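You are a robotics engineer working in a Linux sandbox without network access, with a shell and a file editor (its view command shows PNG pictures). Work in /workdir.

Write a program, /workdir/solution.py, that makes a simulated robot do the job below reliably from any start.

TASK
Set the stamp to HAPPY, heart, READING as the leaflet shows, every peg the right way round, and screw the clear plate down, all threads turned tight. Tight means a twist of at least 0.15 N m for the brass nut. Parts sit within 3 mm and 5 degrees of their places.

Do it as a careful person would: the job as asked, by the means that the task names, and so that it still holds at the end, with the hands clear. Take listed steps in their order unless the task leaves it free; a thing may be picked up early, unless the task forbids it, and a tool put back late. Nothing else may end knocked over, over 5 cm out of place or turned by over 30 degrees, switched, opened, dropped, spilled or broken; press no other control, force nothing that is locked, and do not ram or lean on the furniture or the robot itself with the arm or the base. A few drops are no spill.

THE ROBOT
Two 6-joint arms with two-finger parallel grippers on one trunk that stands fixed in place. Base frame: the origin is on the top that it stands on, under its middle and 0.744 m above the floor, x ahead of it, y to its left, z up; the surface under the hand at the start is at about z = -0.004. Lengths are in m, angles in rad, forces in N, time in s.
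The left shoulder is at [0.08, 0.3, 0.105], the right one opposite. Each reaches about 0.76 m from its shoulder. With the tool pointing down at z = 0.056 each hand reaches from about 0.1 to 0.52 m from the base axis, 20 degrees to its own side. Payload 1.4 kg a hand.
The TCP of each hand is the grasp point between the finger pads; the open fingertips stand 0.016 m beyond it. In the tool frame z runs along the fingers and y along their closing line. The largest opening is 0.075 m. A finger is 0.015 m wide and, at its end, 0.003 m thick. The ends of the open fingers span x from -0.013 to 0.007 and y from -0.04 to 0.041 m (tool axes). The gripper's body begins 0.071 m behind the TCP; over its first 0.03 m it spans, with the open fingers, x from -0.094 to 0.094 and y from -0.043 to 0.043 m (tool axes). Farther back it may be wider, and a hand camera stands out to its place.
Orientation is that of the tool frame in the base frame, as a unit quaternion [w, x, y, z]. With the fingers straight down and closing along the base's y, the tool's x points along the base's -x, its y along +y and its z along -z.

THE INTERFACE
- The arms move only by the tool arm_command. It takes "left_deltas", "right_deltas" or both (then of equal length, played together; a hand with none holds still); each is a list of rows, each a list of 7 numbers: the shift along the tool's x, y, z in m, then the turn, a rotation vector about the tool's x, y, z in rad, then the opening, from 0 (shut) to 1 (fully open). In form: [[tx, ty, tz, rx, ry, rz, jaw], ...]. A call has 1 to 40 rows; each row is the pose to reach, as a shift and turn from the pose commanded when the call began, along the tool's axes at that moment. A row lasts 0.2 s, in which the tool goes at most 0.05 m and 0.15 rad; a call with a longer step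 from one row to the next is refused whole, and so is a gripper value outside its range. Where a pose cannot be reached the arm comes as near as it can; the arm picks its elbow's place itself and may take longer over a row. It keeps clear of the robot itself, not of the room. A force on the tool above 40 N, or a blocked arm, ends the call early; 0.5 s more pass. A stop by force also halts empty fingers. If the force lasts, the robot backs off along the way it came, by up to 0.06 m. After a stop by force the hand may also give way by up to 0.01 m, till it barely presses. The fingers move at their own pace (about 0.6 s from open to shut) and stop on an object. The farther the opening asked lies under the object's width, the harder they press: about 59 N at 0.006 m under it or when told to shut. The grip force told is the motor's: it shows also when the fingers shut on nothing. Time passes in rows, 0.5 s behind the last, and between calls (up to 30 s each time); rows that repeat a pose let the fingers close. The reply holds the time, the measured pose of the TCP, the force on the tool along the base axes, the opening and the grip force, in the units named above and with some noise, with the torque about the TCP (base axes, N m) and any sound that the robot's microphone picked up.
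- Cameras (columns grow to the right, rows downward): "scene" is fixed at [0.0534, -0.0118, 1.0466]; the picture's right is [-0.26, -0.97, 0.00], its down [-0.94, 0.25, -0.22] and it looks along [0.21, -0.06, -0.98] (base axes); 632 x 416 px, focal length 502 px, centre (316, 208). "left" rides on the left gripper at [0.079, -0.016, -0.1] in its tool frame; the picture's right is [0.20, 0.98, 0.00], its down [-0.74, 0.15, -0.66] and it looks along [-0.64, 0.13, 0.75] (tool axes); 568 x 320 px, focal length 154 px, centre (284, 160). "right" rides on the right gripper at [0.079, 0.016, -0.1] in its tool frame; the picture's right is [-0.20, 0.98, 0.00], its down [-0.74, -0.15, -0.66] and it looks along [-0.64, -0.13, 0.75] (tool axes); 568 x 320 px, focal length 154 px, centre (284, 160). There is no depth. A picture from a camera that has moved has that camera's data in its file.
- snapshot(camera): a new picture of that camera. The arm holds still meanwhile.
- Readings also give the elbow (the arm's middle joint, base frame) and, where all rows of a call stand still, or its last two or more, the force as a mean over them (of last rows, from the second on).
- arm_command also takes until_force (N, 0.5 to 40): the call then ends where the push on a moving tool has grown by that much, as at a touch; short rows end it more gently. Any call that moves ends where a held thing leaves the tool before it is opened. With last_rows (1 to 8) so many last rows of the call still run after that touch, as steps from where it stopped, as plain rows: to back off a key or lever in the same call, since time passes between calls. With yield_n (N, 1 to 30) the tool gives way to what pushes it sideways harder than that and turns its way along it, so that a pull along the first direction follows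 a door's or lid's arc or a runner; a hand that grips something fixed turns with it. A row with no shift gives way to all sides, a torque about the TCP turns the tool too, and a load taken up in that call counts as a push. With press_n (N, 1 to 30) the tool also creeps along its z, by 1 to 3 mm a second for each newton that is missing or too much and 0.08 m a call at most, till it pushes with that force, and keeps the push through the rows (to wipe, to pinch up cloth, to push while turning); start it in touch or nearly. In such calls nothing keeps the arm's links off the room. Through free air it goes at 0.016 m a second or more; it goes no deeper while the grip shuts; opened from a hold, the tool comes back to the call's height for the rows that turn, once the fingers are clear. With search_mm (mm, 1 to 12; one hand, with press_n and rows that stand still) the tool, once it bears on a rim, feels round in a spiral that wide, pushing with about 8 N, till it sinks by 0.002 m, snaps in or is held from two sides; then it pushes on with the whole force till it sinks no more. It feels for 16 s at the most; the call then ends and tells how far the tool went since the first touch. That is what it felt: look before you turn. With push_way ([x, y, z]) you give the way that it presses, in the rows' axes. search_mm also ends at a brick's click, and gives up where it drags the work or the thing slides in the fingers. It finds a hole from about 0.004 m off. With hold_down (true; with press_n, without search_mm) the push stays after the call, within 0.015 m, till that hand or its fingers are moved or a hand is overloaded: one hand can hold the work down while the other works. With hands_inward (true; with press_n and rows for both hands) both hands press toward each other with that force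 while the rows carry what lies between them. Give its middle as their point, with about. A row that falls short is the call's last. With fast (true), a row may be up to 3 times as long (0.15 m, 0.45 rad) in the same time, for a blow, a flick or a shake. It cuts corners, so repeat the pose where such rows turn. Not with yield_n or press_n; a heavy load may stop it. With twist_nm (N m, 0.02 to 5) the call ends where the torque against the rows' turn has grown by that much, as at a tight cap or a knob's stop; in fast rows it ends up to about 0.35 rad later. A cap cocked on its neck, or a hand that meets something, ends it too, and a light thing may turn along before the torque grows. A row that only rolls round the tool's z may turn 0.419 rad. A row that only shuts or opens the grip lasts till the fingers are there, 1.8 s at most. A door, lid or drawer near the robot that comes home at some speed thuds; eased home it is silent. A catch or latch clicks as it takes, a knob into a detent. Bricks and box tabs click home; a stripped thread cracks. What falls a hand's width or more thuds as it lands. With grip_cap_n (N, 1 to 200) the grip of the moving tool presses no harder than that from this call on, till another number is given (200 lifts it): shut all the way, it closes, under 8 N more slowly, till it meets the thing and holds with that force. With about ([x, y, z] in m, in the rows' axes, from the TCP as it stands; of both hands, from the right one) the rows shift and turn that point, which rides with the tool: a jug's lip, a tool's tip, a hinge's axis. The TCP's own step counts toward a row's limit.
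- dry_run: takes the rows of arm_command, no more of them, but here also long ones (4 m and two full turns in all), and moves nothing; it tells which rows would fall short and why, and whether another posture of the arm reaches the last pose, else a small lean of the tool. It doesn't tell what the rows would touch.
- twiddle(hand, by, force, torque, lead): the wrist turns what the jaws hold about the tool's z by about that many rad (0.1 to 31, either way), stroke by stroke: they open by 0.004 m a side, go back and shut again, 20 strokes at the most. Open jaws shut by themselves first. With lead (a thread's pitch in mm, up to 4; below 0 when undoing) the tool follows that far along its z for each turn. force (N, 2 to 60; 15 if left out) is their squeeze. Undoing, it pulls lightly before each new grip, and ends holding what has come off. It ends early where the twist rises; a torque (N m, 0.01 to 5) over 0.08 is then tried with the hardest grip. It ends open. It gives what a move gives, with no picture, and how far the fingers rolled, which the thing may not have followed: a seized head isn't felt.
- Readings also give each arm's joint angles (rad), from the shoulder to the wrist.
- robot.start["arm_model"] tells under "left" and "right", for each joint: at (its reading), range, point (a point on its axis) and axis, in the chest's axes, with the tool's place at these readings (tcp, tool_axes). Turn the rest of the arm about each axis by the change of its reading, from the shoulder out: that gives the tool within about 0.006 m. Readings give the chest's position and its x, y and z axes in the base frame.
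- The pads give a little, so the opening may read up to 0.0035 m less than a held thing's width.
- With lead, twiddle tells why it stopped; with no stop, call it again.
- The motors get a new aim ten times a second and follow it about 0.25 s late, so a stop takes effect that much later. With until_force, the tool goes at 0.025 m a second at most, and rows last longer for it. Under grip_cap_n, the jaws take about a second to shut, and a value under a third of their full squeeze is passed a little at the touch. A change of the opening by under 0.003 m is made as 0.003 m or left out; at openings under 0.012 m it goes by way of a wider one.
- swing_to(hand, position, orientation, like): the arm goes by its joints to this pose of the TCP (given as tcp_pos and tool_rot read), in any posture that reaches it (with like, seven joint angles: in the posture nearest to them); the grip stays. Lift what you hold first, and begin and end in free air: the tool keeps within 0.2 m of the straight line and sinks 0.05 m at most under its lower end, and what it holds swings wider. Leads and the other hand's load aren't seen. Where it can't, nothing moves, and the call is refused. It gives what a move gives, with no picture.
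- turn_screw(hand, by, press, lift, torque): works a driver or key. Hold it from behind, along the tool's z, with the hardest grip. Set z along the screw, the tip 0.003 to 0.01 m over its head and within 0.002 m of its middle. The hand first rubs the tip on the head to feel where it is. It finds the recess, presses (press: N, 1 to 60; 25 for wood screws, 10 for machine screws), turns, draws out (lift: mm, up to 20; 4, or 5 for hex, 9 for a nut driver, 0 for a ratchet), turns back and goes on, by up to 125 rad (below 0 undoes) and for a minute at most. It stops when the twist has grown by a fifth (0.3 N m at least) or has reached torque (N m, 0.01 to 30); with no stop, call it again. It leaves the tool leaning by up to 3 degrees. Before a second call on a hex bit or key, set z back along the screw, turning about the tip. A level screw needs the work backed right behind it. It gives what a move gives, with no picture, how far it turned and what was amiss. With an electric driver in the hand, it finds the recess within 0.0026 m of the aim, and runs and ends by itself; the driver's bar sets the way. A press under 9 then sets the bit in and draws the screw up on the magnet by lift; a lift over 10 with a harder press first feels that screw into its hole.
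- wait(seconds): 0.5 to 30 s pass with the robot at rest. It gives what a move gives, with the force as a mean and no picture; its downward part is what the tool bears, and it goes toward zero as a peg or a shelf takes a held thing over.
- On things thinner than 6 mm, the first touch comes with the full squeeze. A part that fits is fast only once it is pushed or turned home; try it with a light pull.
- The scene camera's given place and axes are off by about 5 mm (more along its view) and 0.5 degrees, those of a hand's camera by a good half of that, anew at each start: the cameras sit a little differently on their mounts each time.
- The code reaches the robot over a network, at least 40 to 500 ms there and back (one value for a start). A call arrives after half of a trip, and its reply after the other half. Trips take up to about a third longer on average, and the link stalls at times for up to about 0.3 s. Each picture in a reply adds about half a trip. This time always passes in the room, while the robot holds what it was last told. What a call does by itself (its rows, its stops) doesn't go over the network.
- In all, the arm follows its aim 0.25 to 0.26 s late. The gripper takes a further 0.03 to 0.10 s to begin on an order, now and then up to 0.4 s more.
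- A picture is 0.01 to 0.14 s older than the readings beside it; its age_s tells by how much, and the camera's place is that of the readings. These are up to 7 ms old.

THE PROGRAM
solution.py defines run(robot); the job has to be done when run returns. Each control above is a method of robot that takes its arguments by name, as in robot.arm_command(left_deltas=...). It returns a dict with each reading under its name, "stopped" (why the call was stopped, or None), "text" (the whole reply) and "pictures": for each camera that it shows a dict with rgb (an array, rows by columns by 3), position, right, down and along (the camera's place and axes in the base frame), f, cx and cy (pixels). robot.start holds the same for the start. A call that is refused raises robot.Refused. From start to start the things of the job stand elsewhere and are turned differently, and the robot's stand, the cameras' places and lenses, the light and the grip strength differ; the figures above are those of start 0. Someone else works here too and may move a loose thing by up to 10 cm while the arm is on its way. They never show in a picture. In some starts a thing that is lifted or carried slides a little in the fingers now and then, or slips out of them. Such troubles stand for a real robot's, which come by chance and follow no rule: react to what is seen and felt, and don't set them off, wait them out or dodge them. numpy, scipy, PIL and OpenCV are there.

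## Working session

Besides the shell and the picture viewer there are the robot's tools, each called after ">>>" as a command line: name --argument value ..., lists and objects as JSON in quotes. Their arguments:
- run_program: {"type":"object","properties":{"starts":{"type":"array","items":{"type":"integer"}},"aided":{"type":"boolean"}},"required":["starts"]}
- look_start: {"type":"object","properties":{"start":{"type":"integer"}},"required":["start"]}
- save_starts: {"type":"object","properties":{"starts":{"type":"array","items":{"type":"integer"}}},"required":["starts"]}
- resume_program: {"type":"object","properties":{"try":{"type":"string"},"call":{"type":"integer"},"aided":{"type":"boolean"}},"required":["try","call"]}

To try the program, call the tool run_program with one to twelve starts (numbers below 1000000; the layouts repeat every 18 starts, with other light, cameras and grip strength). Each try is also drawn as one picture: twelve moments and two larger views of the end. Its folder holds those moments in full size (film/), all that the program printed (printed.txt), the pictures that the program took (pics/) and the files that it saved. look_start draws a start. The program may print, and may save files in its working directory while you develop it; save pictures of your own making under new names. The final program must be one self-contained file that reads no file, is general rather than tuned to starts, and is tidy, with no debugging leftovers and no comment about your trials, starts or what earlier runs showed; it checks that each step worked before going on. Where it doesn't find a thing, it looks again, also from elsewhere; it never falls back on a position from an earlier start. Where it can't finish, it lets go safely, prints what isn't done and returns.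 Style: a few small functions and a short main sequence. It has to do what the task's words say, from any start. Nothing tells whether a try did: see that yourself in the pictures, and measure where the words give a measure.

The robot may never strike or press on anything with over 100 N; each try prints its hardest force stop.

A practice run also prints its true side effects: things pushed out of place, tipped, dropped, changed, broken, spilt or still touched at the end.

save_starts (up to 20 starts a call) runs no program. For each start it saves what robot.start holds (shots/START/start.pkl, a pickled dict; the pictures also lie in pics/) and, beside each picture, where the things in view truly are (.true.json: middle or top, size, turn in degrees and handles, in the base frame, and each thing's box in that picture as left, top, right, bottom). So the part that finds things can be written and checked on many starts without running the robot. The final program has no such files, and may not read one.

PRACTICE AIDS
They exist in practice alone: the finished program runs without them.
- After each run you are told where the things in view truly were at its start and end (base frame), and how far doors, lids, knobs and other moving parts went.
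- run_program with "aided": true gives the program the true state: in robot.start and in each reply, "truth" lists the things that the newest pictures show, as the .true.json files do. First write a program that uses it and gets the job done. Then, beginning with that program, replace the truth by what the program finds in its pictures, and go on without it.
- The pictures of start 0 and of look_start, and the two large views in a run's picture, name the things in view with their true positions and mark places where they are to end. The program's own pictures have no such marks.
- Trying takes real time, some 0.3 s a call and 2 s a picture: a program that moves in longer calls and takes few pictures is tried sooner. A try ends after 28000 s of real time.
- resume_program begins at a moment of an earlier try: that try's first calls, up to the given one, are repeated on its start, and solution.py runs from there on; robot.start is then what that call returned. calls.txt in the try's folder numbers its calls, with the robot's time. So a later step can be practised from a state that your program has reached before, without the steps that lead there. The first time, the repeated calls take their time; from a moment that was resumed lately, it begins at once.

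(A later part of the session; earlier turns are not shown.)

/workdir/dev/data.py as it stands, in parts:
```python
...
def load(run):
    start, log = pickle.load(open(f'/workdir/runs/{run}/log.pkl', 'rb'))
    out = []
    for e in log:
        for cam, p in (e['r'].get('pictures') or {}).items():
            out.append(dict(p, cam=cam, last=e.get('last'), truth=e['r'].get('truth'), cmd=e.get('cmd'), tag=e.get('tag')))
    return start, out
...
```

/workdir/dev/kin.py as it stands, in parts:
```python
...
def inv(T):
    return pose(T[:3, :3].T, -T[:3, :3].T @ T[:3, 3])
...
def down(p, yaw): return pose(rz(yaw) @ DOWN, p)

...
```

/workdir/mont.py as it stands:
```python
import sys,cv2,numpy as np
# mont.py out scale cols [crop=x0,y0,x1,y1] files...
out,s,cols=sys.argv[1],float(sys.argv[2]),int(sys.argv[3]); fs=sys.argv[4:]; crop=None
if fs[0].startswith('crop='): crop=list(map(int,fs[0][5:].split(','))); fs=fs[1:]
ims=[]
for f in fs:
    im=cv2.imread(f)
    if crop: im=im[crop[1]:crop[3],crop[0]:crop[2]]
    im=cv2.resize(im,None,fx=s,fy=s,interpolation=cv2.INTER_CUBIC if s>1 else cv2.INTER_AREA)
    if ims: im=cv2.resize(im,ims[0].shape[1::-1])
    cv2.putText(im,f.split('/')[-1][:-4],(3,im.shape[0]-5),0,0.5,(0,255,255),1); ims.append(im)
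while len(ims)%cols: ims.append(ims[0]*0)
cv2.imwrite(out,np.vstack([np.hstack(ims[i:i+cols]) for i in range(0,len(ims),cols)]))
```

View /workdir/v/b.png

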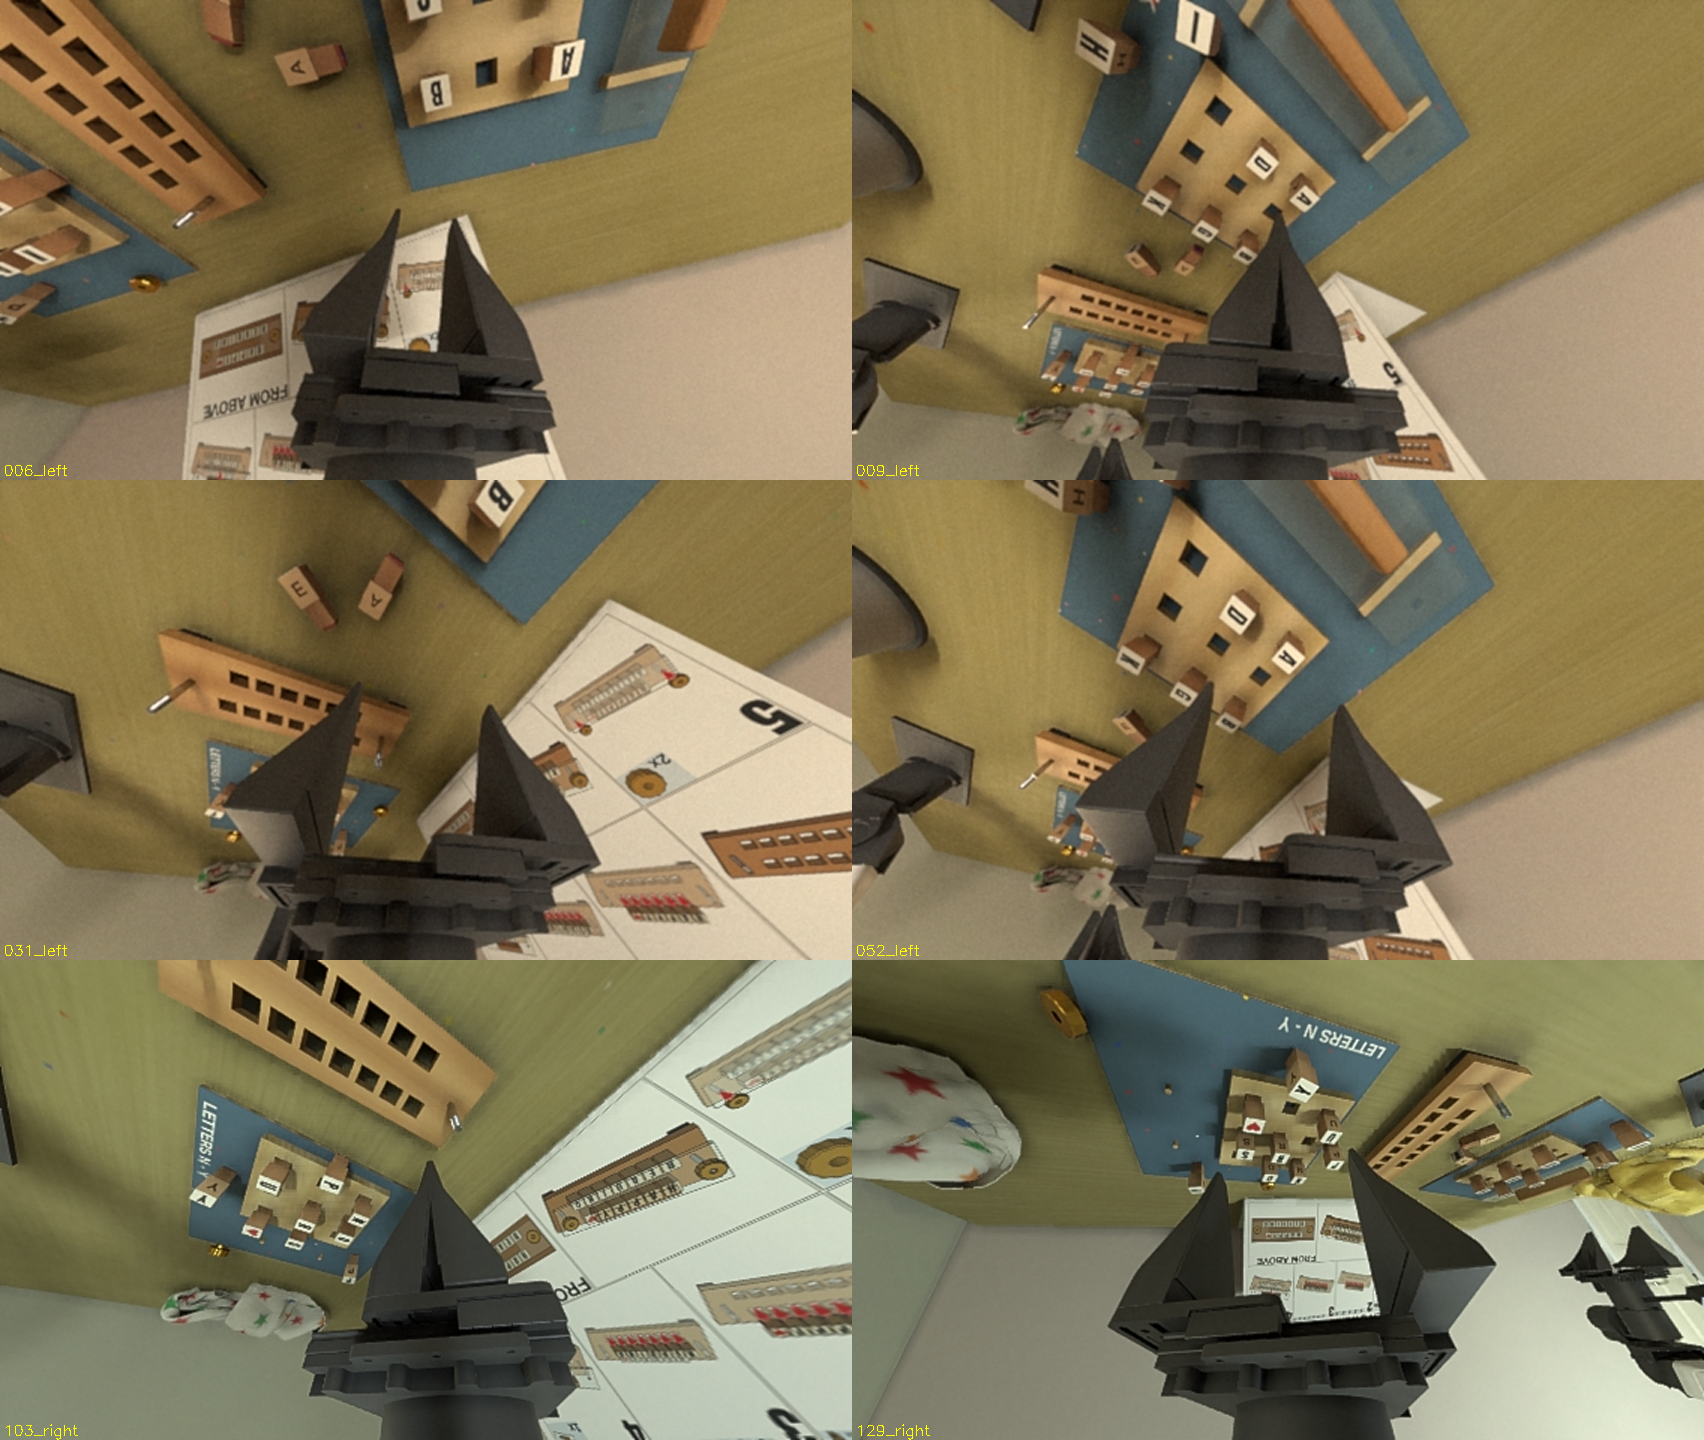

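```bash
cd /workdir && python3 -c "
import pickle,cv2,numpy as np,json
s,log=pickle.load(open('runs/004_start0/log.pkl','rb'))
for e in log[:3]:
    print({k:v for k,v in e['r'].items() if k not in('pictures','truth')})
p=log[2]['r']['pictures']['left']
print(np.abs(cv2.imread('runs/004_start0/pics/003_left.png')[...,::-1].astype(int)-p['rgb']).max(), repr(p['position'].tolist()),p['right'].tolist())
print(open('runs/004_start0/pics/003_left.json').read())
"; head -12 runs/004_start0/calls.txt | cut -c1-200; ls runs/004_start0/film
```

```text
{'stopped': None, 'text': 'clock: 0.9\nleft_tcp_pos: [0.3807, 0.2968, 0.1266]\nleft_tool_rot: [-0.009, -0.002, 1.0, -0.004]\nleft_force: [5.4, -0.2, 1.7]\nleft_ft_torque: [-0.03, 0.03, 0.06]\nleft_grip_width: 0.0749\nleft_grasp_force: 0.1\nleft_joint angles: [0.003, 0.377, 0.0, 1.372, 1.41, 1.562, 0.007]\nleft_elbow: [0.1771, 0.2992, 0.351]\nright_tcp_pos: [0.3954, -0.2944, 0.1236]\nright_tool_rot: [-0.016, 0.001, 1.0, 0.006]\nright_force: [1.5, -0.3, -0.3]\nright_ft_torque: [0.02, 0.01, 0.02]\nright_grip_width: 0.0749\nright_grasp_force: 0.1\nright_joint angles: [0.009, 0.454, 0.0, 1.278, 1.442, 1.559, 0.01]\nright_elbow: [0.1962, -0.2991, 0.342]\nchest position: [-0.0001, 0.0001, 0.1051]\nchest axes: [[1.0, 0.0, 0.0], [0.0, 1.0, 0.0], [0.0, 0.0, 1.0]]', 'clock': 0.9, 'left_tcp_pos': [0.3807, 0.2968, 0.1266], 'left_tool_rot': [-0.009, -0.002, 1.0, -0.004], 'left_force': [5.4, -0.2, 1.7], 'left_ft_torque': [-0.03, 0.03, 0.06], 'left_grip_width': 0.0749, 'left_grasp_force': 0.1, 'left_joint angles': [0.003, 0.377, 0.0, 1.372, 1.41, 1.562, 0.007], 'left_elbow': [0.1771, 0.2992, 0.351], 'right_tcp_pos': [0.3954, -0.2944, 0.1236], 'right_tool_rot': [-0.016, 0.001, 1.0, 0.006], 'right_force': [1.5, -0.3, -0.3], 'right_ft_torque': [0.02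, 0.01, 0.02], 'right_grip_width': 0.0749, 'right_grasp_force': 0.1, 'right_joint angles': [0.009, 0.454, 0.0, 1.278, 1.442, 1.559, 0.01], 'right_elbow': [0.1962, -0.2991, 0.342], 'chest position': [-0.0001, 0.0001, 0.1051], 'chest axes': [[1.0, 0.0, 0.0], [0.0, 1.0, 0.0], [0.0, 0.0, 1.0]]}
{'stopped': None, 'text': "clock: 4.9\nleft_tcp_pos: [0.3055, 0.2859, 0.1147]\nleft_tool_rot: [-0.005, 0.611, 0.791, -0.007]\nleft_force: [2.2, 0.4, 1.5]\nleft_ft_torque: [0.01, 0.05, 0.05]\nleft_grip_width: 0.0749\nleft_grasp_force: 0.1\nleft_joint angles: [0.213, -0.021, 0.0, 1.887, 1.29, 1.562, -1.105]\nleft_elbow: [0.074, 0.2973, 0.3689]\nright_tcp_pos: [0.3954, -0.2946, 0.1236]\nright_tool_rot: [-0.016, 0.001, 1.0, 0.006]\nright_force: [-0.4, -1.1, -0.5]\nright_ft_torque: [0.06, 0.0, -0.02]\nright_grip_width: 0.0749\nright_grasp_force: 0.1\nright_joint angles: [0.009, 0.454, 0.0, 1.278, 1.442, 1.559, 0.01]\nright_elbow: [0.1962, -0.2991, 0.342]\nleft joints allow a turn about the tool's z of: [0.873, -3.491]\nchest position: [-0.0001, 0.0001, 0.1051]\nchest axes: [[1.0, 0.0, 0.0], [0.0, 1.0, 0.0], [0.0, 0.0, 1.0]]", 'clock': 4.9, 'left_tcp_pos': [0.3055, 0.2859, 0.1147], 'left_tool_rot': [-0.005, 0.611, 0.791, -0.007], 'left_force': [2.2, 0.4, 1.5], 'left_ft_torque': [0.01, 0.05, 0.05], 'left_grip_width': 0.0749, 'left_grasp_force': 0.1, 'left_joint angles': [0.213, -0.021, 0.0, 1.887, 1.29, 1.562, -1.105], 'left_elbow': [0.074, 0.2973, 0.3689], 'right_tcp_pos': [0.3954, -0.2946, 0.1236], 'right_tool_rot': [-0.016, 0.001, 1.0, 0.006], 'right_force': [-0.4, -1.1, -0.5], 'right_ft_torque': [0.06, 0.0, -0.02], 'right_grip_width': 0.0749, 'right_grasp_force': 0.1, 'right_joint angles': [0.009, 0.454, 0.0, 1.278, 1.442, 1.559, 0.01], 'right_elbow': [0.1962, -0.2991, 0.342], "left joints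 allow a turn about the tool's z of": [0.873, -3.491], 'chest position': [-0.0001, 0.0001, 0.1051], 'chest axes': [[1.0, 0.0, 0.0], [0.0, 1.0, 0.0], [0.0, 0.0, 1.0]]}
{'stopped': None, 'text': 'taken', 'taken': ''}
0 [0.2715, 0.3582, 0.2147] [0.896, 0.4436, -0.0185]
{"position": [0.2715, 0.3582, 0.2147], "right": [0.896, 0.4436, -0.0185], "down": [0.3465, -0.6729, 0.6535], "along": [0.2776, -0.592, -0.7566], "f": 153.6, "cx": 284.0, "cy": 160.0, "age_s": 0.111}
1 0.9 s swing_to
2 4.9 s arm_command
3 5.1 s snapshot
4 7.6 s arm_command
5 7.8 s snapshot
6 10.3 s arm_command
7 10.5 s snapshot
8 12.9 s arm_command
9 13.2 s snapshot
10 17.3 s arm_command
11 17.6 s snapshot
12 20.1 s arm_command
00_0s.png
01_17s.png
02_34s.png
03_65s.png
04_82s.png
05_99s.png
06_117s.png
07_142s.png
08_168s.png
09_218s.png
10_260s.png
11_275s.png
```

```bash
mkdir -p /workdir/src && cd /workdir && rm -f runs/004_*/log.pkl runs/002_*/log.pkl && cat > src/00_head.py <<'EOF'
"""Sets the letter stamp to HAPPY, heart, READING and screws its clear plate down.

The hands first film the table, which calibrates both arms and maps the things on it.
Each part is then carried to its place, guided and checked by the hand's camera.
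After any surprise the table is filmed again and the work goes on from what is seen.
"""
from functools import cached_property, lru_cache
from itertools import product
from types import SimpleNamespace

import cv2
import numpy as np
from numpy.linalg import inv, norm, solve
from scipy.spatial.transform import Rotation

MM = 0.001


class Trouble(Exception):
    """A step did not go as planned."""


# ---------------------------------------------------------------- geometry

def pose(shift=(0, 0, 0), turn=(0, 0, 0)):
    """The 4 x 4 pose for a shift and a rotation vector, or a stack of them."""
    shift, turn = np.broadcast_arrays(np.asarray(shift, float), np.asarray(turn, float))
    angle = norm(turn, axis=-1)[..., None, None] + 1e-12
    K = np.zeros(turn.shape + (3,))
    K[..., [2, 0, 1], [1, 2, 0]] = turn
    K = (K - np.swapaxes(K, -1, -2)) / angle
    T = np.zeros(turn.shape[:-1] + (4, 4)) + np.eye(4)
    T[..., :3, :3] += np.sin(angle) * K + (1 - np.cos(angle)) * K @ K
    T[..., :3, 3] = shift
    return T


def turned(axis, angle):
    return pose(turn=np.multiply.outer(angle, np.eye(3)["xyz".index(axis)]))


def shifted(axis, length):
    return pose(np.multiply.outer(length, np.eye(3)["xyz".index(axis)]))


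def turn_of(T):
    return Rotation.from_matrix(T[..., :3, :3]).as_rotvec()


def frame(axes, origin):
    return pose(origin, turn_of(np.transpose(axes)))


def apply(T, points):
    """Points carried by a pose; a stack of poses gives a stack of point lists."""
    moved = np.asarray(points) @ np.swapaxes(T[..., :3, :3], -1, -2)
    return moved + (T[:3, 3] if T.ndim == 2 else T[..., None, :3, 3])


def gap(A, B):
    """The distance and the angle between two poses."""
    return norm(A[:3, 3] - B[:3, 3]), norm(turn_of(inv(A) @ B))


def between(A, B, count):
    D = inv(A) @ B
    share = np.linspace(0, 1, count + 1)[1:, None]
    return A @ pose(share * D[:3, 3], share * turn_of(D))


def heading(T):
    return np.arctan2(T[1, 0], T[0, 0])


EOF
cat > src/10_arm.py <<'EOF'
# ---------------------------------------------------------------- the arms

JOINT_AXES = np.eye(3)[[2, 1, 1, 1, 0, 2]]
FULL_OPENING = 0.075
FRICTION = np.array([5, 12, 10, 10, 9.5, 7.5]) * 1e-3
# Rows: the base's pose, joint zeros, sag under weight, backlash, the camera's mount.
USUAL_ERRORS = np.array([[0, 0, 0.004, 0, -0.01, 0], [0] * 6, [0, -0.02, 0.02, -0.12, -0.13, 0],
                         [-0.0026, -0.0009, -0.0003, -0.0014, -0.0014, -0.0007], [0] * 6])
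ERROR_SPREAD = np.array([[0.01, 0.005, 0.01, 0.005, 0.01, 1e-5], [0.015] * 3 + [0.06] * 3, [0.05] * 6,
                         [0.001] * 6, [0.004] * 3 + [0.005] * 3])


class Arm:
    """One arm with its hand: kinematics, calibration and moves in the table's frame."""

    def __init__(self, robot, side):
        self.robot, self.side, self.outward = robot, side, 1 if side == "left" else -1
        model, chest = robot.start["arm_model"][side], np.array(robot.start["chest position"])
        point, axis, at, span = (np.delete(model[key], 2, 0) for key in ("point", "axis", "at", "range"))
        base = np.r_[point[0, :2], point[1, 2]]
        wrist = point[4] + axis[4] * (axis[4] @ (point[5] - point[4]))
        self.links = norm(np.diff([base, *point[1:4], wrist], axis=0), axis=1)
        self.tip = np.dot(model["tool_axes"], model["tcp"] - wrist)
        self.base = pose(base + chest)
        tool = frame(model["tool_axes"], model["tcp"] + chest)
        self.mount = inv(tool) @ camera_pose(robot.start["pictures"][side])
        self.motors = self.order = self.ik(inv(self.base) @ tool)
        sense = np.sign([a @ F[:3, :3] @ b for a, F, b in zip(axis, self.frames(self.motors), JOINT_AXES)])
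        self.low, self.high = np.sort(sense * (span.T - at), 0) + self.motors
        self.errors = USUAL_ERRORS.copy()
        self.way, self.droop, self.opening = np.zeros(6), np.zeros(6), FULL_OPENING
        self.reply, self.held, self.in_step = robot.start, None, False

    def frames(self, q):
        """The frames of the six joints and of the tool, from the arm's base."""
        steps = np.zeros((6, 3))
        steps[[1, 2, 3, 4], [0, 2, 2, 2]] = self.links
        joints = pose(steps, np.asarray(q)[..., None] * JOINT_AXES)
        frames = [joints[..., 0, :, :]]
        for i in range(1, 6):
            frames.append(frames[-1] @ joints[..., i, :, :])
        return frames + [frames[-1] @ pose(self.tip)]

    def ik(self, T):
        offset, upper, fore, drop = self.links
        x, y, z = np.moveaxis(T[..., :3, 3] - T[..., :3, :3] @ self.tip, -1, 0)
        swivel = np.arctan2(y, x)
        R = turned("z", -swivel) @ T
        pitch = np.arctan2(R[..., 0, 2], R[..., 2, 2]) % (2 * np.pi)
        x, z = np.hypot(x, y) - offset - drop * np.sin(pitch), z - drop * np.cos(pitch)
        with np.errstate(invalid="ignore"):
            elbow = np.arccos((x * x + z * z - upper ** 2 - fore ** 2) / (2 * upper * fore))
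            swing = np.arcsin(-R[..., 1, 2])
        shoulder = np.arctan2(x, z) - np.arctan2(fore * np.sin(elbow), upper + fore * np.cos(elbow))
        roll = np.arctan2(R[..., 1, 0], R[..., 1, 1])
        return np.stack([swivel, shoulder, elbow, pitch - shoulder - elbow, swing, roll], -1)

    def bend(self, q, errors):
        """How far the links stand from the angles that the motors tell."""
        *joints, tool = self.frames(q)
        weight = tool[..., :3, 3] - 0.1 * tool[..., :3, 2]
        lever = [np.cross(F[..., :3, :3] @ a, weight - F[..., :3, 3])[..., 2] for F, a in zip(joints, JOINT_AXES)]
        return errors[..., 1, :] + errors[..., 2, :] * np.stack(lever, -1)

    def tool_at(self, q, errors=None):
        errors = self.errors if errors is None else errors
        foot = self.base @ pose(errors[..., 0, :3], errors[..., 0, 3:])
        return foot @ self.frames(q + self.bend(q, errors))[-1]

    def joints_for(self, T):
        q = self.ik(inv(self.base @ pose(self.errors[0, :3], self.errors[0, 3:])) @ T)
        return q - self.bend(q - self.bend(q, self.errors), self.errors)

    def slack(self, q):
        """How far a posture stays from the joints' limits and from a stretched elbow."""
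        low = self.low + [0, 0, 0.45, 0, 0, 0]
        return np.nan_to_num(np.minimum(q - low, self.high - q).min(-1), nan=-1)

    @property
    def q(self):
        return self.motors + self.errors[3] * self.way

    @property
    def tool(self):
        return self.tool_at(self.q)

    @property
    def width(self):
        return self.reply[self.side + "_grip_width"]

    def note(self, told):
        motors = self.ik(inv(self.base) @ told)
        self.way = np.clip(self.way + (motors - self.motors) / np.maximum(-self.errors[3], 0.002), -1, 1)
        self.motors = motors

    def call(self, control, **arguments):
        try:
            self.reply = getattr(self.robot, control)(**arguments)
        except self.robot.Refused as refusal:
            raise Trouble(f"the {self.side} arm refused a move: {refusal}")
        w, *xyz = self.reply[self.side + "_tool_rot"]
        self.note(pose(self.reply[self.side + "_tcp_pos"], Rotation.from_quat([*xyz, w]).as_rotvec()))
        if self.reply["stopped"]:
            self.order, self.in_step = self.motors, False
        return self.reply

    def get_in_step(self):
        """Makes the commanded pose known, since rows count from it."""
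        if not self.in_step:
            self.order = np.clip(self.motors, self.low + 0.03, self.high - 0.03)
            T = self.base @ self.frames(self.order)[-1]
            *xyz, w = Rotation.from_matrix(T[:3, :3]).as_quat().tolist()
            reply = self.call("swing_to", hand=self.side, position=T[:3, 3].tolist(), orientation=[w, *xyz])
            self.in_step = not reply["stopped"]

    def send(self, orders, **options):
        """Plays joint orders as rows; tells why the arm stopped early, if it did."""
        for part in np.array_split(orders, -(-len(orders) // 20)):
            D = inv(self.frames(self.order)[-1]) @ self.frames(part)[-1]
            rows = np.c_[D[:, :3, 3], turn_of(D), [self.opening / FULL_OPENING] * len(D)]
            self.order = part[-1]
            stopped = self.call("arm_command", **{self.side + "_deltas": rows.tolist()}, **options)["stopped"]
            if stopped:
                return stopped

    def follow(self, path, pace=0.04):
        """Moves through joint postures, leading each joint by what its friction holds back."""
        if (self.slack(np.array(path)) < 0).any():
            raise Trouble(f"a pose is out of the {self.side} arm's reach")
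        here, orders = self.q, [self.order]
        lead = np.clip(self.order - here - self.droop, -FRICTION + self.errors[3], FRICTION - self.errors[3])
        for goal in path:
            moves = abs(goal - here) > 4e-4
            lead = np.where(moves, np.sign(goal - here) * (FRICTION - self.errors[3]), lead)
            here = np.where(moves, goal, here)
            order = np.clip(here + lead + self.droop, self.low + 0.005, self.high - 0.005)
            way = self.frames(np.linspace(orders[-1], order, 9))[-1][:, :3, 3]
            rows = max(8 * norm(np.diff(way, axis=0), axis=1).max() / pace, self.sweep(order - orders[-1]) / 0.14)
            orders += list(np.linspace(orders[-1], order, int(rows) + 2)[1:])
        stopped = self.send(orders[1:] + orders[-1:])
        if stopped:
            raise Trouble(f"the {self.side} arm was stopped: {stopped}")

    @staticmethod
    def sweep(step):
        """A bound on how far the tool turns in a step of the joints."""
        return abs(step[0]) + np.hypot(step[4], abs(step[1:4].sum()) + abs(step[5]))

    def look(self):
        picture = self.robot.snapshot(camera=self.side)["pictures"][self.side]
        self.note(camera_pose(picture) @ inv(self.mount))
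        return View(self, picture)

    def posture(self, swivel, reach, height, pitch=0, swing=0, roll=0):
        """Joints for a wrist at this reach and height, swivelled toward the arm's own side."""
        R = turned("y", np.pi - pitch) @ turned("x", swing * self.outward) @ turned("z", roll * self.outward)
        return self.ik(turned("z", swivel * self.outward) @ pose([reach, 0, height]) @ R @ pose(self.tip))

    def park(self):
        self.follow([self.posture(0.9, 0.28, 0.2, 0.15)])

    def film(self):
        """Sweeps the hand's camera over all that the arm can reach."""
        views = []
        for sweep, (reach, pitch, roll) in enumerate([(0.4, 0.15, 0), (0.36, 0.1, 1.7), (0.25, 0.05, -1.7)]):
            for i, swivel in enumerate(np.linspace(0.75, -1.25, 8)[::(-1) ** (sweep + 1)] + 0.12 * roll):
                nod, swing = 0.12 * (-1) ** (i // 2), 0.25 * (i % 3 - 1)
                self.follow([self.posture(swivel, reach + 0.02 * (-1) ** i, 0.185, pitch + nod, swing, roll + 0.25 * (-1) ** i)])
                views.append(self.look())
        self.park()
        return views


def camera_pose(picture):
    return frame([picture["right"], picture["down"], picture["along"]], picture["position"])


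EOF
cat > dev/hook.py <<'EOF'


# ---- development wrapper
import pickle as _pickle, traceback as _tb, time as _time
np.set_printoptions(precision=4, suppress=True, linewidth=200)
class _Tap:
    def __init__(self, robot):
        self._robot, self.Refused, self.start, self.log, self.clock = robot, robot.Refused, robot.start, [], 0
    def __getattr__(self, name):
        def call(**kw):
            try: r = getattr(self._robot, name)(**kw)
            except self.Refused as e:
                self.log.append((name, kw, str(e))); raise
            self.log.append((name, kw, _lean(r))); self.clock = r.get("clock", self.clock); return r
        return call
def _lean(r):
    r = dict(r)
    if r.get("pictures"): r["pictures"] = {c: {k: v for k, v in p.items() if k != "rgb"} for c, p in r["pictures"].items()}
    return r
NOTES = []; KEEP = {}
def note(*a):
    NOTES.append(f"[{len(TAP.log)} {TAP.clock:.0f}s] " + " ".join(str(x) for x in a))
_run = run
def run(robot):
    global TAP
    TAP = _Tap(robot); t0 = _time.process_time()
    try: _run(TAP)
    except Exception: print(_tb.format_exc()[-900:])
    finally:
        note("cpu", round(_time.process_time() - t0))
        _pickle.dump((_lean(robot.start), TAP.log, KEEP), open("log.pkl", "wb")); open("notes.txt", "w").write("\n".join(NOTES) + "\n")
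EOF
cat > dev/x1.py <<'EOF'
class View:
    def __init__(self,arm,p): pass
def run(robot):
    arms=[Arm(robot,s) for s in ("left","right")]
    for a in arms: a.get_in_step(); a.park()
    for a in arms:
        f=a.follow
        def follow(path,f=f,a=a,**k):
            q0=a.q; f(path,**k); note(a.side,((a.q-path[-1])*1e3).round(1),np.sign(path[-1]-q0))
        a.follow=follow
        a.film()
    robot.snapshot(camera="scene")
EOF
cat > dev/t0.py <<'EOF'
import pickle,types
exec(open('src/00_head.py').read()+open('src/10_arm.py').read())
np.set_printoptions(precision=3, suppress=True, linewidth=200)
r=types.SimpleNamespace(start=pickle.load(open('shots/6/start.pkl','rb')))
for s in ('left','right'):
    a=Arm(r,s); print(a.links,a.tip,a.motors,a.low,a.high,a.mount[:3,3],(a.base@a.frames(a.motors)[-1])[:3,3])
def follow(p):
    T=a.tool_at(p[0]); print(p[0],a.slack(p[0]).round(2),T[:3,3],(T@a.mount)[:3,3])
a.follow=follow; a.look=lambda:0; a.film()
EOF
python3 dev/t0.py
```

```text
[0.02  0.264 0.252 0.074] [ 0.044 -0.     0.166] [-0.009  0.438  1.092  1.626  0.011 -0.011] [-3.019 -1.536 -0.206 -1.296 -1.536 -2.06 ] [2.583 2.06  2.814 1.776 1.536 2.059] [ 0.079 -0.016 -0.1  ] [0.397 0.294 0.115]
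[0.02  0.264 0.252 0.074] [ 0.044 -0.     0.166] [-1.085  0.382  1.159  1.589  0.012 -1.078] [-2.583 -1.536 -0.205 -1.295 -1.536 -2.059] [3.019 2.059 2.814 1.776 1.536 2.06 ] [ 0.078  0.016 -0.101] [ 0.189 -0.631  0.117]
[ 1.25   0.512  0.955  1.405  0.25  -0.25 ] 0.37 [0.242 0.085 0.13 ] [ 0.188 -0.006  0.204]
[ 0.964  0.34   1.201  1.33  -0.     0.25 ] 0.45 [0.27  0.022 0.123] [ 0.186 -0.036  0.201]
[ 0.679  0.599  0.809  1.704 -0.25  -0.25 ] 0.07 [ 0.34  -0.035  0.13 ] [ 0.292 -0.109  0.224]
[0.393 0.414 1.089 1.609 0.25  0.25 ] 0.17 [ 0.39  -0.196  0.131] [ 0.298 -0.17   0.217]
[ 0.107  0.512  0.955  1.405 -0.    -0.25 ] 0.37 [ 0.483 -0.265  0.125] [ 0.38 -0.28  0.2 ]
[-0.179  0.34   1.201  1.33  -0.25   0.25 ] 0.45 [ 0.445 -0.318  0.133] [ 0.351 -0.291  0.215]
[-0.464  0.599  0.809  1.704  0.25  -0.25 ] 0.07 [ 0.38  -0.518  0.136] [ 0.315 -0.462  0.231]
[-0.75   0.414  1.089  1.609  0.     0.25 ] 0.17 [ 0.319 -0.527  0.128] [ 0.288 -0.45   0.226]
[-0.954  0.355  1.177  1.389  0.25  -1.95 ] 0.11 [ 0.243 -0.696  0.15 ] [ 0.193 -0.717  0.266]
[-0.668  0.197  1.381  1.344  0.    -1.45 ] 0.43 [ 0.325 -0.564  0.132] [ 0.241 -0.595  0.224]
[-0.383  0.429  1.066  1.666 -0.25  -1.95 ] 0.11 [ 0.426 -0.445  0.125] [ 0.402 -0.545  0.202]
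[-0.097  0.265  1.288  1.608  0.25  -1.45 ] 0.17 [ 0.383 -0.414  0.146] [ 0.354 -0.461  0.262]
[ 0.189  0.355  1.177  1.389 -0.    -1.95 ] 0.11 [ 0.492 -0.258  0.138] [ 0.498 -0.337  0.239]
[ 0.475  0.197  1.381  1.344 -0.25  -1.45 ] 0.43 [ 0.392 -0.13   0.128] [ 0.399 -0.237  0.199]
[ 0.76   0.429  1.066  1.666  0.25  -1.95 ] 0.11 [ 0.4   -0.086  0.144] [ 0.447 -0.112  0.261]
[ 1.046  0.265  1.288  1.608  0.    -1.45 ] 0.17 [ 0.264 -0.033  0.129] [ 0.317 -0.092  0.23 ]
[ 1.454 -0.056  1.649  1.379  0.25   1.45 ] 0.4 [ 0.094 -0.007  0.124] [-0.009 -0.002  0.201]
[ 1.168 -0.209  1.781  1.4   -0.     1.95 ] 0.11 [ 0.13  -0.032  0.134] [0.078 0.019 0.24 ]
[ 0.883  0.011  1.58   1.62  -0.25   1.45 ] 0.16 [ 0.159 -0.05   0.145] [ 0.126 -0.005  0.261]
[ 0.597 -0.141  1.722  1.631  0.25   1.95 ] 0.11 [ 0.256 -0.169  0.124] [ 0.246 -0.068  0.202]
[ 0.311 -0.056  1.649  1.379 -0.     1.45 ] 0.4 [ 0.326 -0.169  0.132] [ 0.291 -0.096  0.232]
[ 0.025 -0.209  1.781  1.4   -0.25   1.95 ] 0.11 [ 0.33  -0.213  0.15 ] [ 0.352 -0.173  0.27 ]
[-0.26   0.011  1.58   1.62   0.25   1.45 ] 0.16 [ 0.306 -0.365  0.125] [ 0.343 -0.269  0.203]
[-0.546 -0.141  1.722  1.631 -0.     1.95 ] 0.11 [ 0.282 -0.388  0.129] [ 0.359 -0.357  0.227]
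[-0.9   -0.012  1.546  1.457  0.     0.   ] 0.32 [ 0.223 -0.506  0.14 ] [ 0.178 -0.424  0.227]
```

```bash
cd /workdir && python3 - <<'EOF'
s=open('src/10_arm.py').read()
s=s.replace("[(0.4, 0.15, 0), (0.36, 0.1, 1.7), (0.25, 0.05, -1.7)]","[(0.4, 0.15, 0), (0.36, 0.1, -1.7), (0.24, 0.05, 1.7)]").replace("np.linspace(0.75, -1.25, 8)[::(-1) ** (sweep + 1)] + 0.12 * roll","np.linspace(0.7, -1.15, 8)[::(-1) ** sweep] - 0.1 * roll")
open('src/10_arm.py','w').write(s)
EOF
python3 dev/t0.py | tail -18 | cut -c45-; cat src/00_head.py src/10_arm.py dev/x1.py dev/hook.py > solution.py
```

```text
0.17 [0.191 0.019 0.126] [ 0.127 -0.035  0.224]
0.289 0.043 0.126] [0.198 0.092 0.202]
0.11 [ 0.33  -0.012  0.137] [0.301 0.052 0.244]
0.11 [ 0.359 -0.063  0.145] [ 0.344 -0.012  0.262]
 0.408 -0.236  0.125] [ 0.435 -0.14   0.205]
0.39 [ 0.474 -0.289  0.133] [ 0.464 -0.208  0.233]
0.11 [ 0.453 -0.355  0.153] [ 0.483 -0.324  0.273]
0.11 [ 0.367 -0.512  0.124] [ 0.431 -0.433  0.202]
0.11 [ 0.319 -0.545  0.129] [ 0.399 -0.537  0.229]
0.11 [ 0.28  -0.522  0.15 ] [ 0.248 -0.563  0.267]
0.37 [ 0.284 -0.405  0.132] [ 0.222 -0.468  0.226]
0.11 [ 0.325 -0.298  0.125] [ 0.344 -0.4    0.202]
0.14 [ 0.28  -0.326  0.146] [ 0.274 -0.378  0.264]
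0.11 [ 0.343 -0.181  0.136] [ 0.379 -0.251  0.237]
0.37 [ 0.232 -0.126  0.126] [ 0.274 -0.223  0.2  ]
0.11 [ 0.26  -0.107  0.144] [ 0.315 -0.113  0.26 ]
0.14 [ 0.152 -0.112  0.13 ] [ 0.22  -0.149  0.232]
0.32 [ 0.223 -0.506  0.14 ] [ 0.178 -0.424  0.227]
```

>>> run_program --starts '[6,8]'

```text
start 6: the program ran to its end; ended at 161 s after 107 calls; force stops 0; side effects: none; picture: runs/005_start6/film.png
truly, at the start (base frame, m): stamp holder middle [0.394, -0.293, 0.026], turned 160.0 degrees; letter a peg middle [0.368, -0.035, 0.02], turned -79.0 degrees; letter a peg middle [0.376, -0.075, 0.02], turned -79.0 degrees; letter d peg middle [0.324, -0.044, 0.02], turned -79.0 degrees; letter e peg middle [0.36, -0.194, 0.002], turned 72.0 degrees; letter g peg middle [0.34, -0.124, 0.02], turned -79.0 degrees; letter h peg middle [0.236, -0.037, 0.02], turned 48.0 degrees; letter i peg middle [0.289, -0.093, 0.02], turned -79.0 degrees; letter n peg middle [0.447, -0.427, 0.002], turned 103.0 degrees; letter p peg middle [0.486, -0.571, 0.02], turned -75.0 degrees; letter p peg middle [0.422, -0.503, 0.02], turned -75.0 degrees; letter r peg middle [0.432, -0.543, 0.02], turned -75.0 degrees; letter y peg middle [0.344, -0.572, 0.02], turned -99.0 degrees; heart peg middle [0.289, -0.587, 0.002], turned 172.0 degrees; press plate middle [0.313, 0.038, 0.027], turned 11.0 degrees; brass nut middle [0.538, -0.515, 0.006], turned -122.0 degrees
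truly, at the end (base frame, m): stamp holder middle [0.394, -0.293, 0.026], turned 160.0 degrees; letter a peg middle [0.368, -0.035, 0.02], turned -79.0 degrees; letter a peg middle [0.376, -0.075, 0.02], turned -79.0 degrees; letter d peg middle [0.324, -0.044, 0.02], turned -79.0 degrees; letter e peg middle [0.36, -0.194, 0.002], turned 72.0 degrees; letter g peg middle [0.34, -0.124, 0.02], turned -79.0 degrees; letter h peg middle [0.236, -0.037, 0.02], turned 48.0 degrees; letter i peg middle [0.289, -0.093, 0.02], turned -79.0 degrees; letter n peg middle [0.447, -0.427, 0.002], turned 103.0 degrees; letter p peg middle [0.486, -0.571, 0.02], turned -75.0 degrees; letter p peg middle [0.422, -0.503, 0.02], turned -75.0 degrees; letter r peg middle [0.432, -0.543, 0.02], turned -75.0 degrees; letter y peg middle [0.344, -0.572, 0.02], turned -99.0 degrees; heart peg middle [0.289, -0.587, 0.002], turned 172.0 degrees; press plate middle [0.313, 0.038, 0.027], turned 11.0 degrees; brass nut middle [0.538, -0.515, 0.006], turned -122.0 degrees

start 8: the program ran to its end; ended at 149 s after 107 calls; force stops 0; side effects: none; picture: runs/005_start8/film.png
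truly, at the start (base frame, m): stamp holder middle [0.386, 0.05, 0.024], turned -177.0 degrees; letter a peg middle [0.45, 0.249, 0.019], turned -107.0 degrees; letter a peg middle [0.438, 0.21, 0.019], turned -107.0 degrees; letter d peg middle [0.407, 0.262, 0.019], turned -107.0 degrees; letter e peg middle [0.396, 0.223, 0.019], turned -107.0 degrees; letter g peg middle [0.396, 0.118, 0.0], turned 71.0 degrees; letter h peg middle [0.291, 0.291, 0.019], turned -54.0 degrees; letter i peg middle [0.292, 0.247, 0.019], turned -114.0 degrees; letter n peg middle [0.394, -0.189, 0.019], turned -145.0 degrees; letter p peg middle [0.331, -0.281, 0.019], turned -107.0 degrees; letter p peg middle [0.312, -0.191, 0.019], turned -107.0 degrees; letter r peg middle [0.3, -0.23, 0.019], turned -107.0 degrees; letter y peg middle [0.212, -0.072, 0.013], turned 75.0 degrees; heart peg middle [0.215, -0.204, 0.019], turned 118.0 degrees; press plate middle [0.492, 0.35, 0.024], turned -39.0 degrees; brass nut middle [0.327, -0.341, 0.005], turned -10.0 degrees
truly, at the end (base frame, m): stamp holder middle [0.386, 0.05, 0.024], turned -177.0 degrees; letter a peg middle [0.45, 0.249, 0.019], turned -107.0 degrees; letter a peg middle [0.438, 0.21, 0.019], turned -107.0 degrees; letter d peg middle [0.407, 0.262, 0.019], turned -107.0 degrees; letter e peg middle [0.396, 0.223, 0.019], turned -107.0 degrees; letter g peg middle [0.396, 0.118, 0.0], turned 71.0 degrees; letter h peg middle [0.291, 0.291, 0.019], turned -54.0 degrees; letter i peg middle [0.292, 0.247, 0.019], turned -114.0 degrees; letter n peg middle [0.394, -0.189, 0.019], turned -145.0 degrees; letter p peg middle [0.312, -0.191, 0.019], turned -107.0 degrees; letter r peg middle [0.3, -0.23, 0.019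], turned -107.0 degrees; letter y peg middle [0.212, -0.072, 0.013], turned 75.0 degrees; heart peg middle [0.215, -0.204, 0.019], turned 118.0 degrees; press plate middle [0.492, 0.35, 0.024], turned -39.0 degrees; brass nut middle [0.327, -0.341, 0.005], turned -10.0 degrees; brass nut middle [0.385, -0.334, 0.005], turned 7.0 degrees
```

```bash
cd /workdir && head -26 runs/005_start6/notes.txt; tail -3 runs/005_start8/notes.txt; F=($(ls runs/005_start6/pics/*_{left,right}.png | sort)); python3 mont.py v/b.png 0.55 6 ${F[@]:2:48}
```

```text
[5 9s] left [-3.  -2.1  0.9  0.3  3.8 -0.9] [-1.  1. -1. -1. -1.  1.]
[7 12s] left [ 0.3 -2.6 13.8 -7.3 -2.6  3.1] [-1. -1.  1. -1.  1. -1.]
[9 14s] left [-2.6  0.1  0.4  4.5 -0.6 -0.7] [-1.  1. -1.  1.  1.  1.]
[11 17s] left [ 1.1  2.4  4.8 -4.7  1.9 -3.4] [-1. -1.  1. -1. -1. -1.]
[13 20s] left [-1.8 -3.5  4.2 -9.2 -2.9 -0.5] [-1.  1. -1. -1.  1.  1.]
[15 22s] left [-0.2  4.9 -1.5  0.1 -1.7  0.1] [-1. -1.  1. -1.  1. -1.]
[17 25s] left [ 0.6 -2.8  1.1  1.7  1.8  3.6] [-1.  1. -1.  1. -1.  1.]
[19 28s] left [ 0.3  5.5  0.8 -3.8  2.5  0.6] [-1. -1.  1. -1.  1. -1.]
[21 31s] left [ 0.9  3.2  4.5 -3.4 -1.3  1.7] [ 1. -1.  1. -1. -1. -1.]
[23 33s] left [ 1.4  3.9  3.3 -5.9 -1.2 -0.2] [ 1. -1.  1. -1.  1. -1.]
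[25 36s] left [ 0.2  2.2 -2.   0.6  1.1 -2.2] [ 1.  1. -1.  1.  1.  1.]
[27 39s] left [ 1.4 -0.3  5.8 -5.3 -1.7  3.1] [ 1. -1.  1. -1. -1. -1.]
[29 42s] left [ 0.7  5.5 -5.6 -7.  -1.1  0.2] [ 1.  1. -1. -1.  1.  1.]
[31 44s] left [ 2.3  6.1 -9.1  2.4  0.6  2.7] [ 1. -1.  1. -1.  1. -1.]
[33 47s] left [ 7.4 -0.2 -4.6  3.9  4.3  5.1] [ 1.  1. -1.  1. -1.  1.]
[35 49s] left [ 1.3  1.6  0.9  1.1 -2.5 -1.8] [ 1. -1.  1. -1.  1. -1.]
[38 58s] left [ 3.4 -0.8  4.5 -6.   0.7  2.5] [-1. -1.  1. -1. -1.  1.]
[40 60s] left [ 0.1 -1.4  3.8 -2.1 -1.8  4.9] [-1. -1.  1.  1.  1. -1.]
[42 63s] left [-6.3  4.7  1.3  1.9 -2.1 -4.4] [-1.  1. -1.  1.  1.  1.]
[44 66s] left [ 0.5 -4.6  3.1  3.3 -0.5  1.5] [-1. -1.  1.  1. -1. -1.]
[46 68s] left [-3.5  0.4  0.1  2.6 -0.5 -5. ] [-1.  1. -1. -1.  1.  1.]
[48 71s] left [-4.   2.3 -8.8 10.2 -2.9 -3.9] [-1. -1.  1.  1.  1. -1.]
[50 74s] left [ 2.   5.7 -4.6  7.2  1.4  3.4] [-1.  1. -1.  1. -1.  1.]
[52 76s] left [ 3.  -2.5  3.4  2.8  1.6  4.4] [-1. -1.  1.  1.  1. -1.]
[55 84s] left [-2.6  0.7  4.3 -1.8 -9.8 -1.5] [ 1.  1. -1. -1. -1. -1.]
[56 86s] right [-0.6 -4.7  8.1 -9.1 -2.5 -5.5] [ 1.  1. -1. -1.  1. -1.]
[103 142s] right [ 0.2 -1.2 -0.3  5.1 -1.9 -1.1] [ 1. -1.  1.  1. -1.  1.]
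[106 149s] right [-0.3  4.2 -1.7  0.8 13.9  0.1] [-1.  1. -1. -1.  1.  1.]
[107 149s] cpu 1
```

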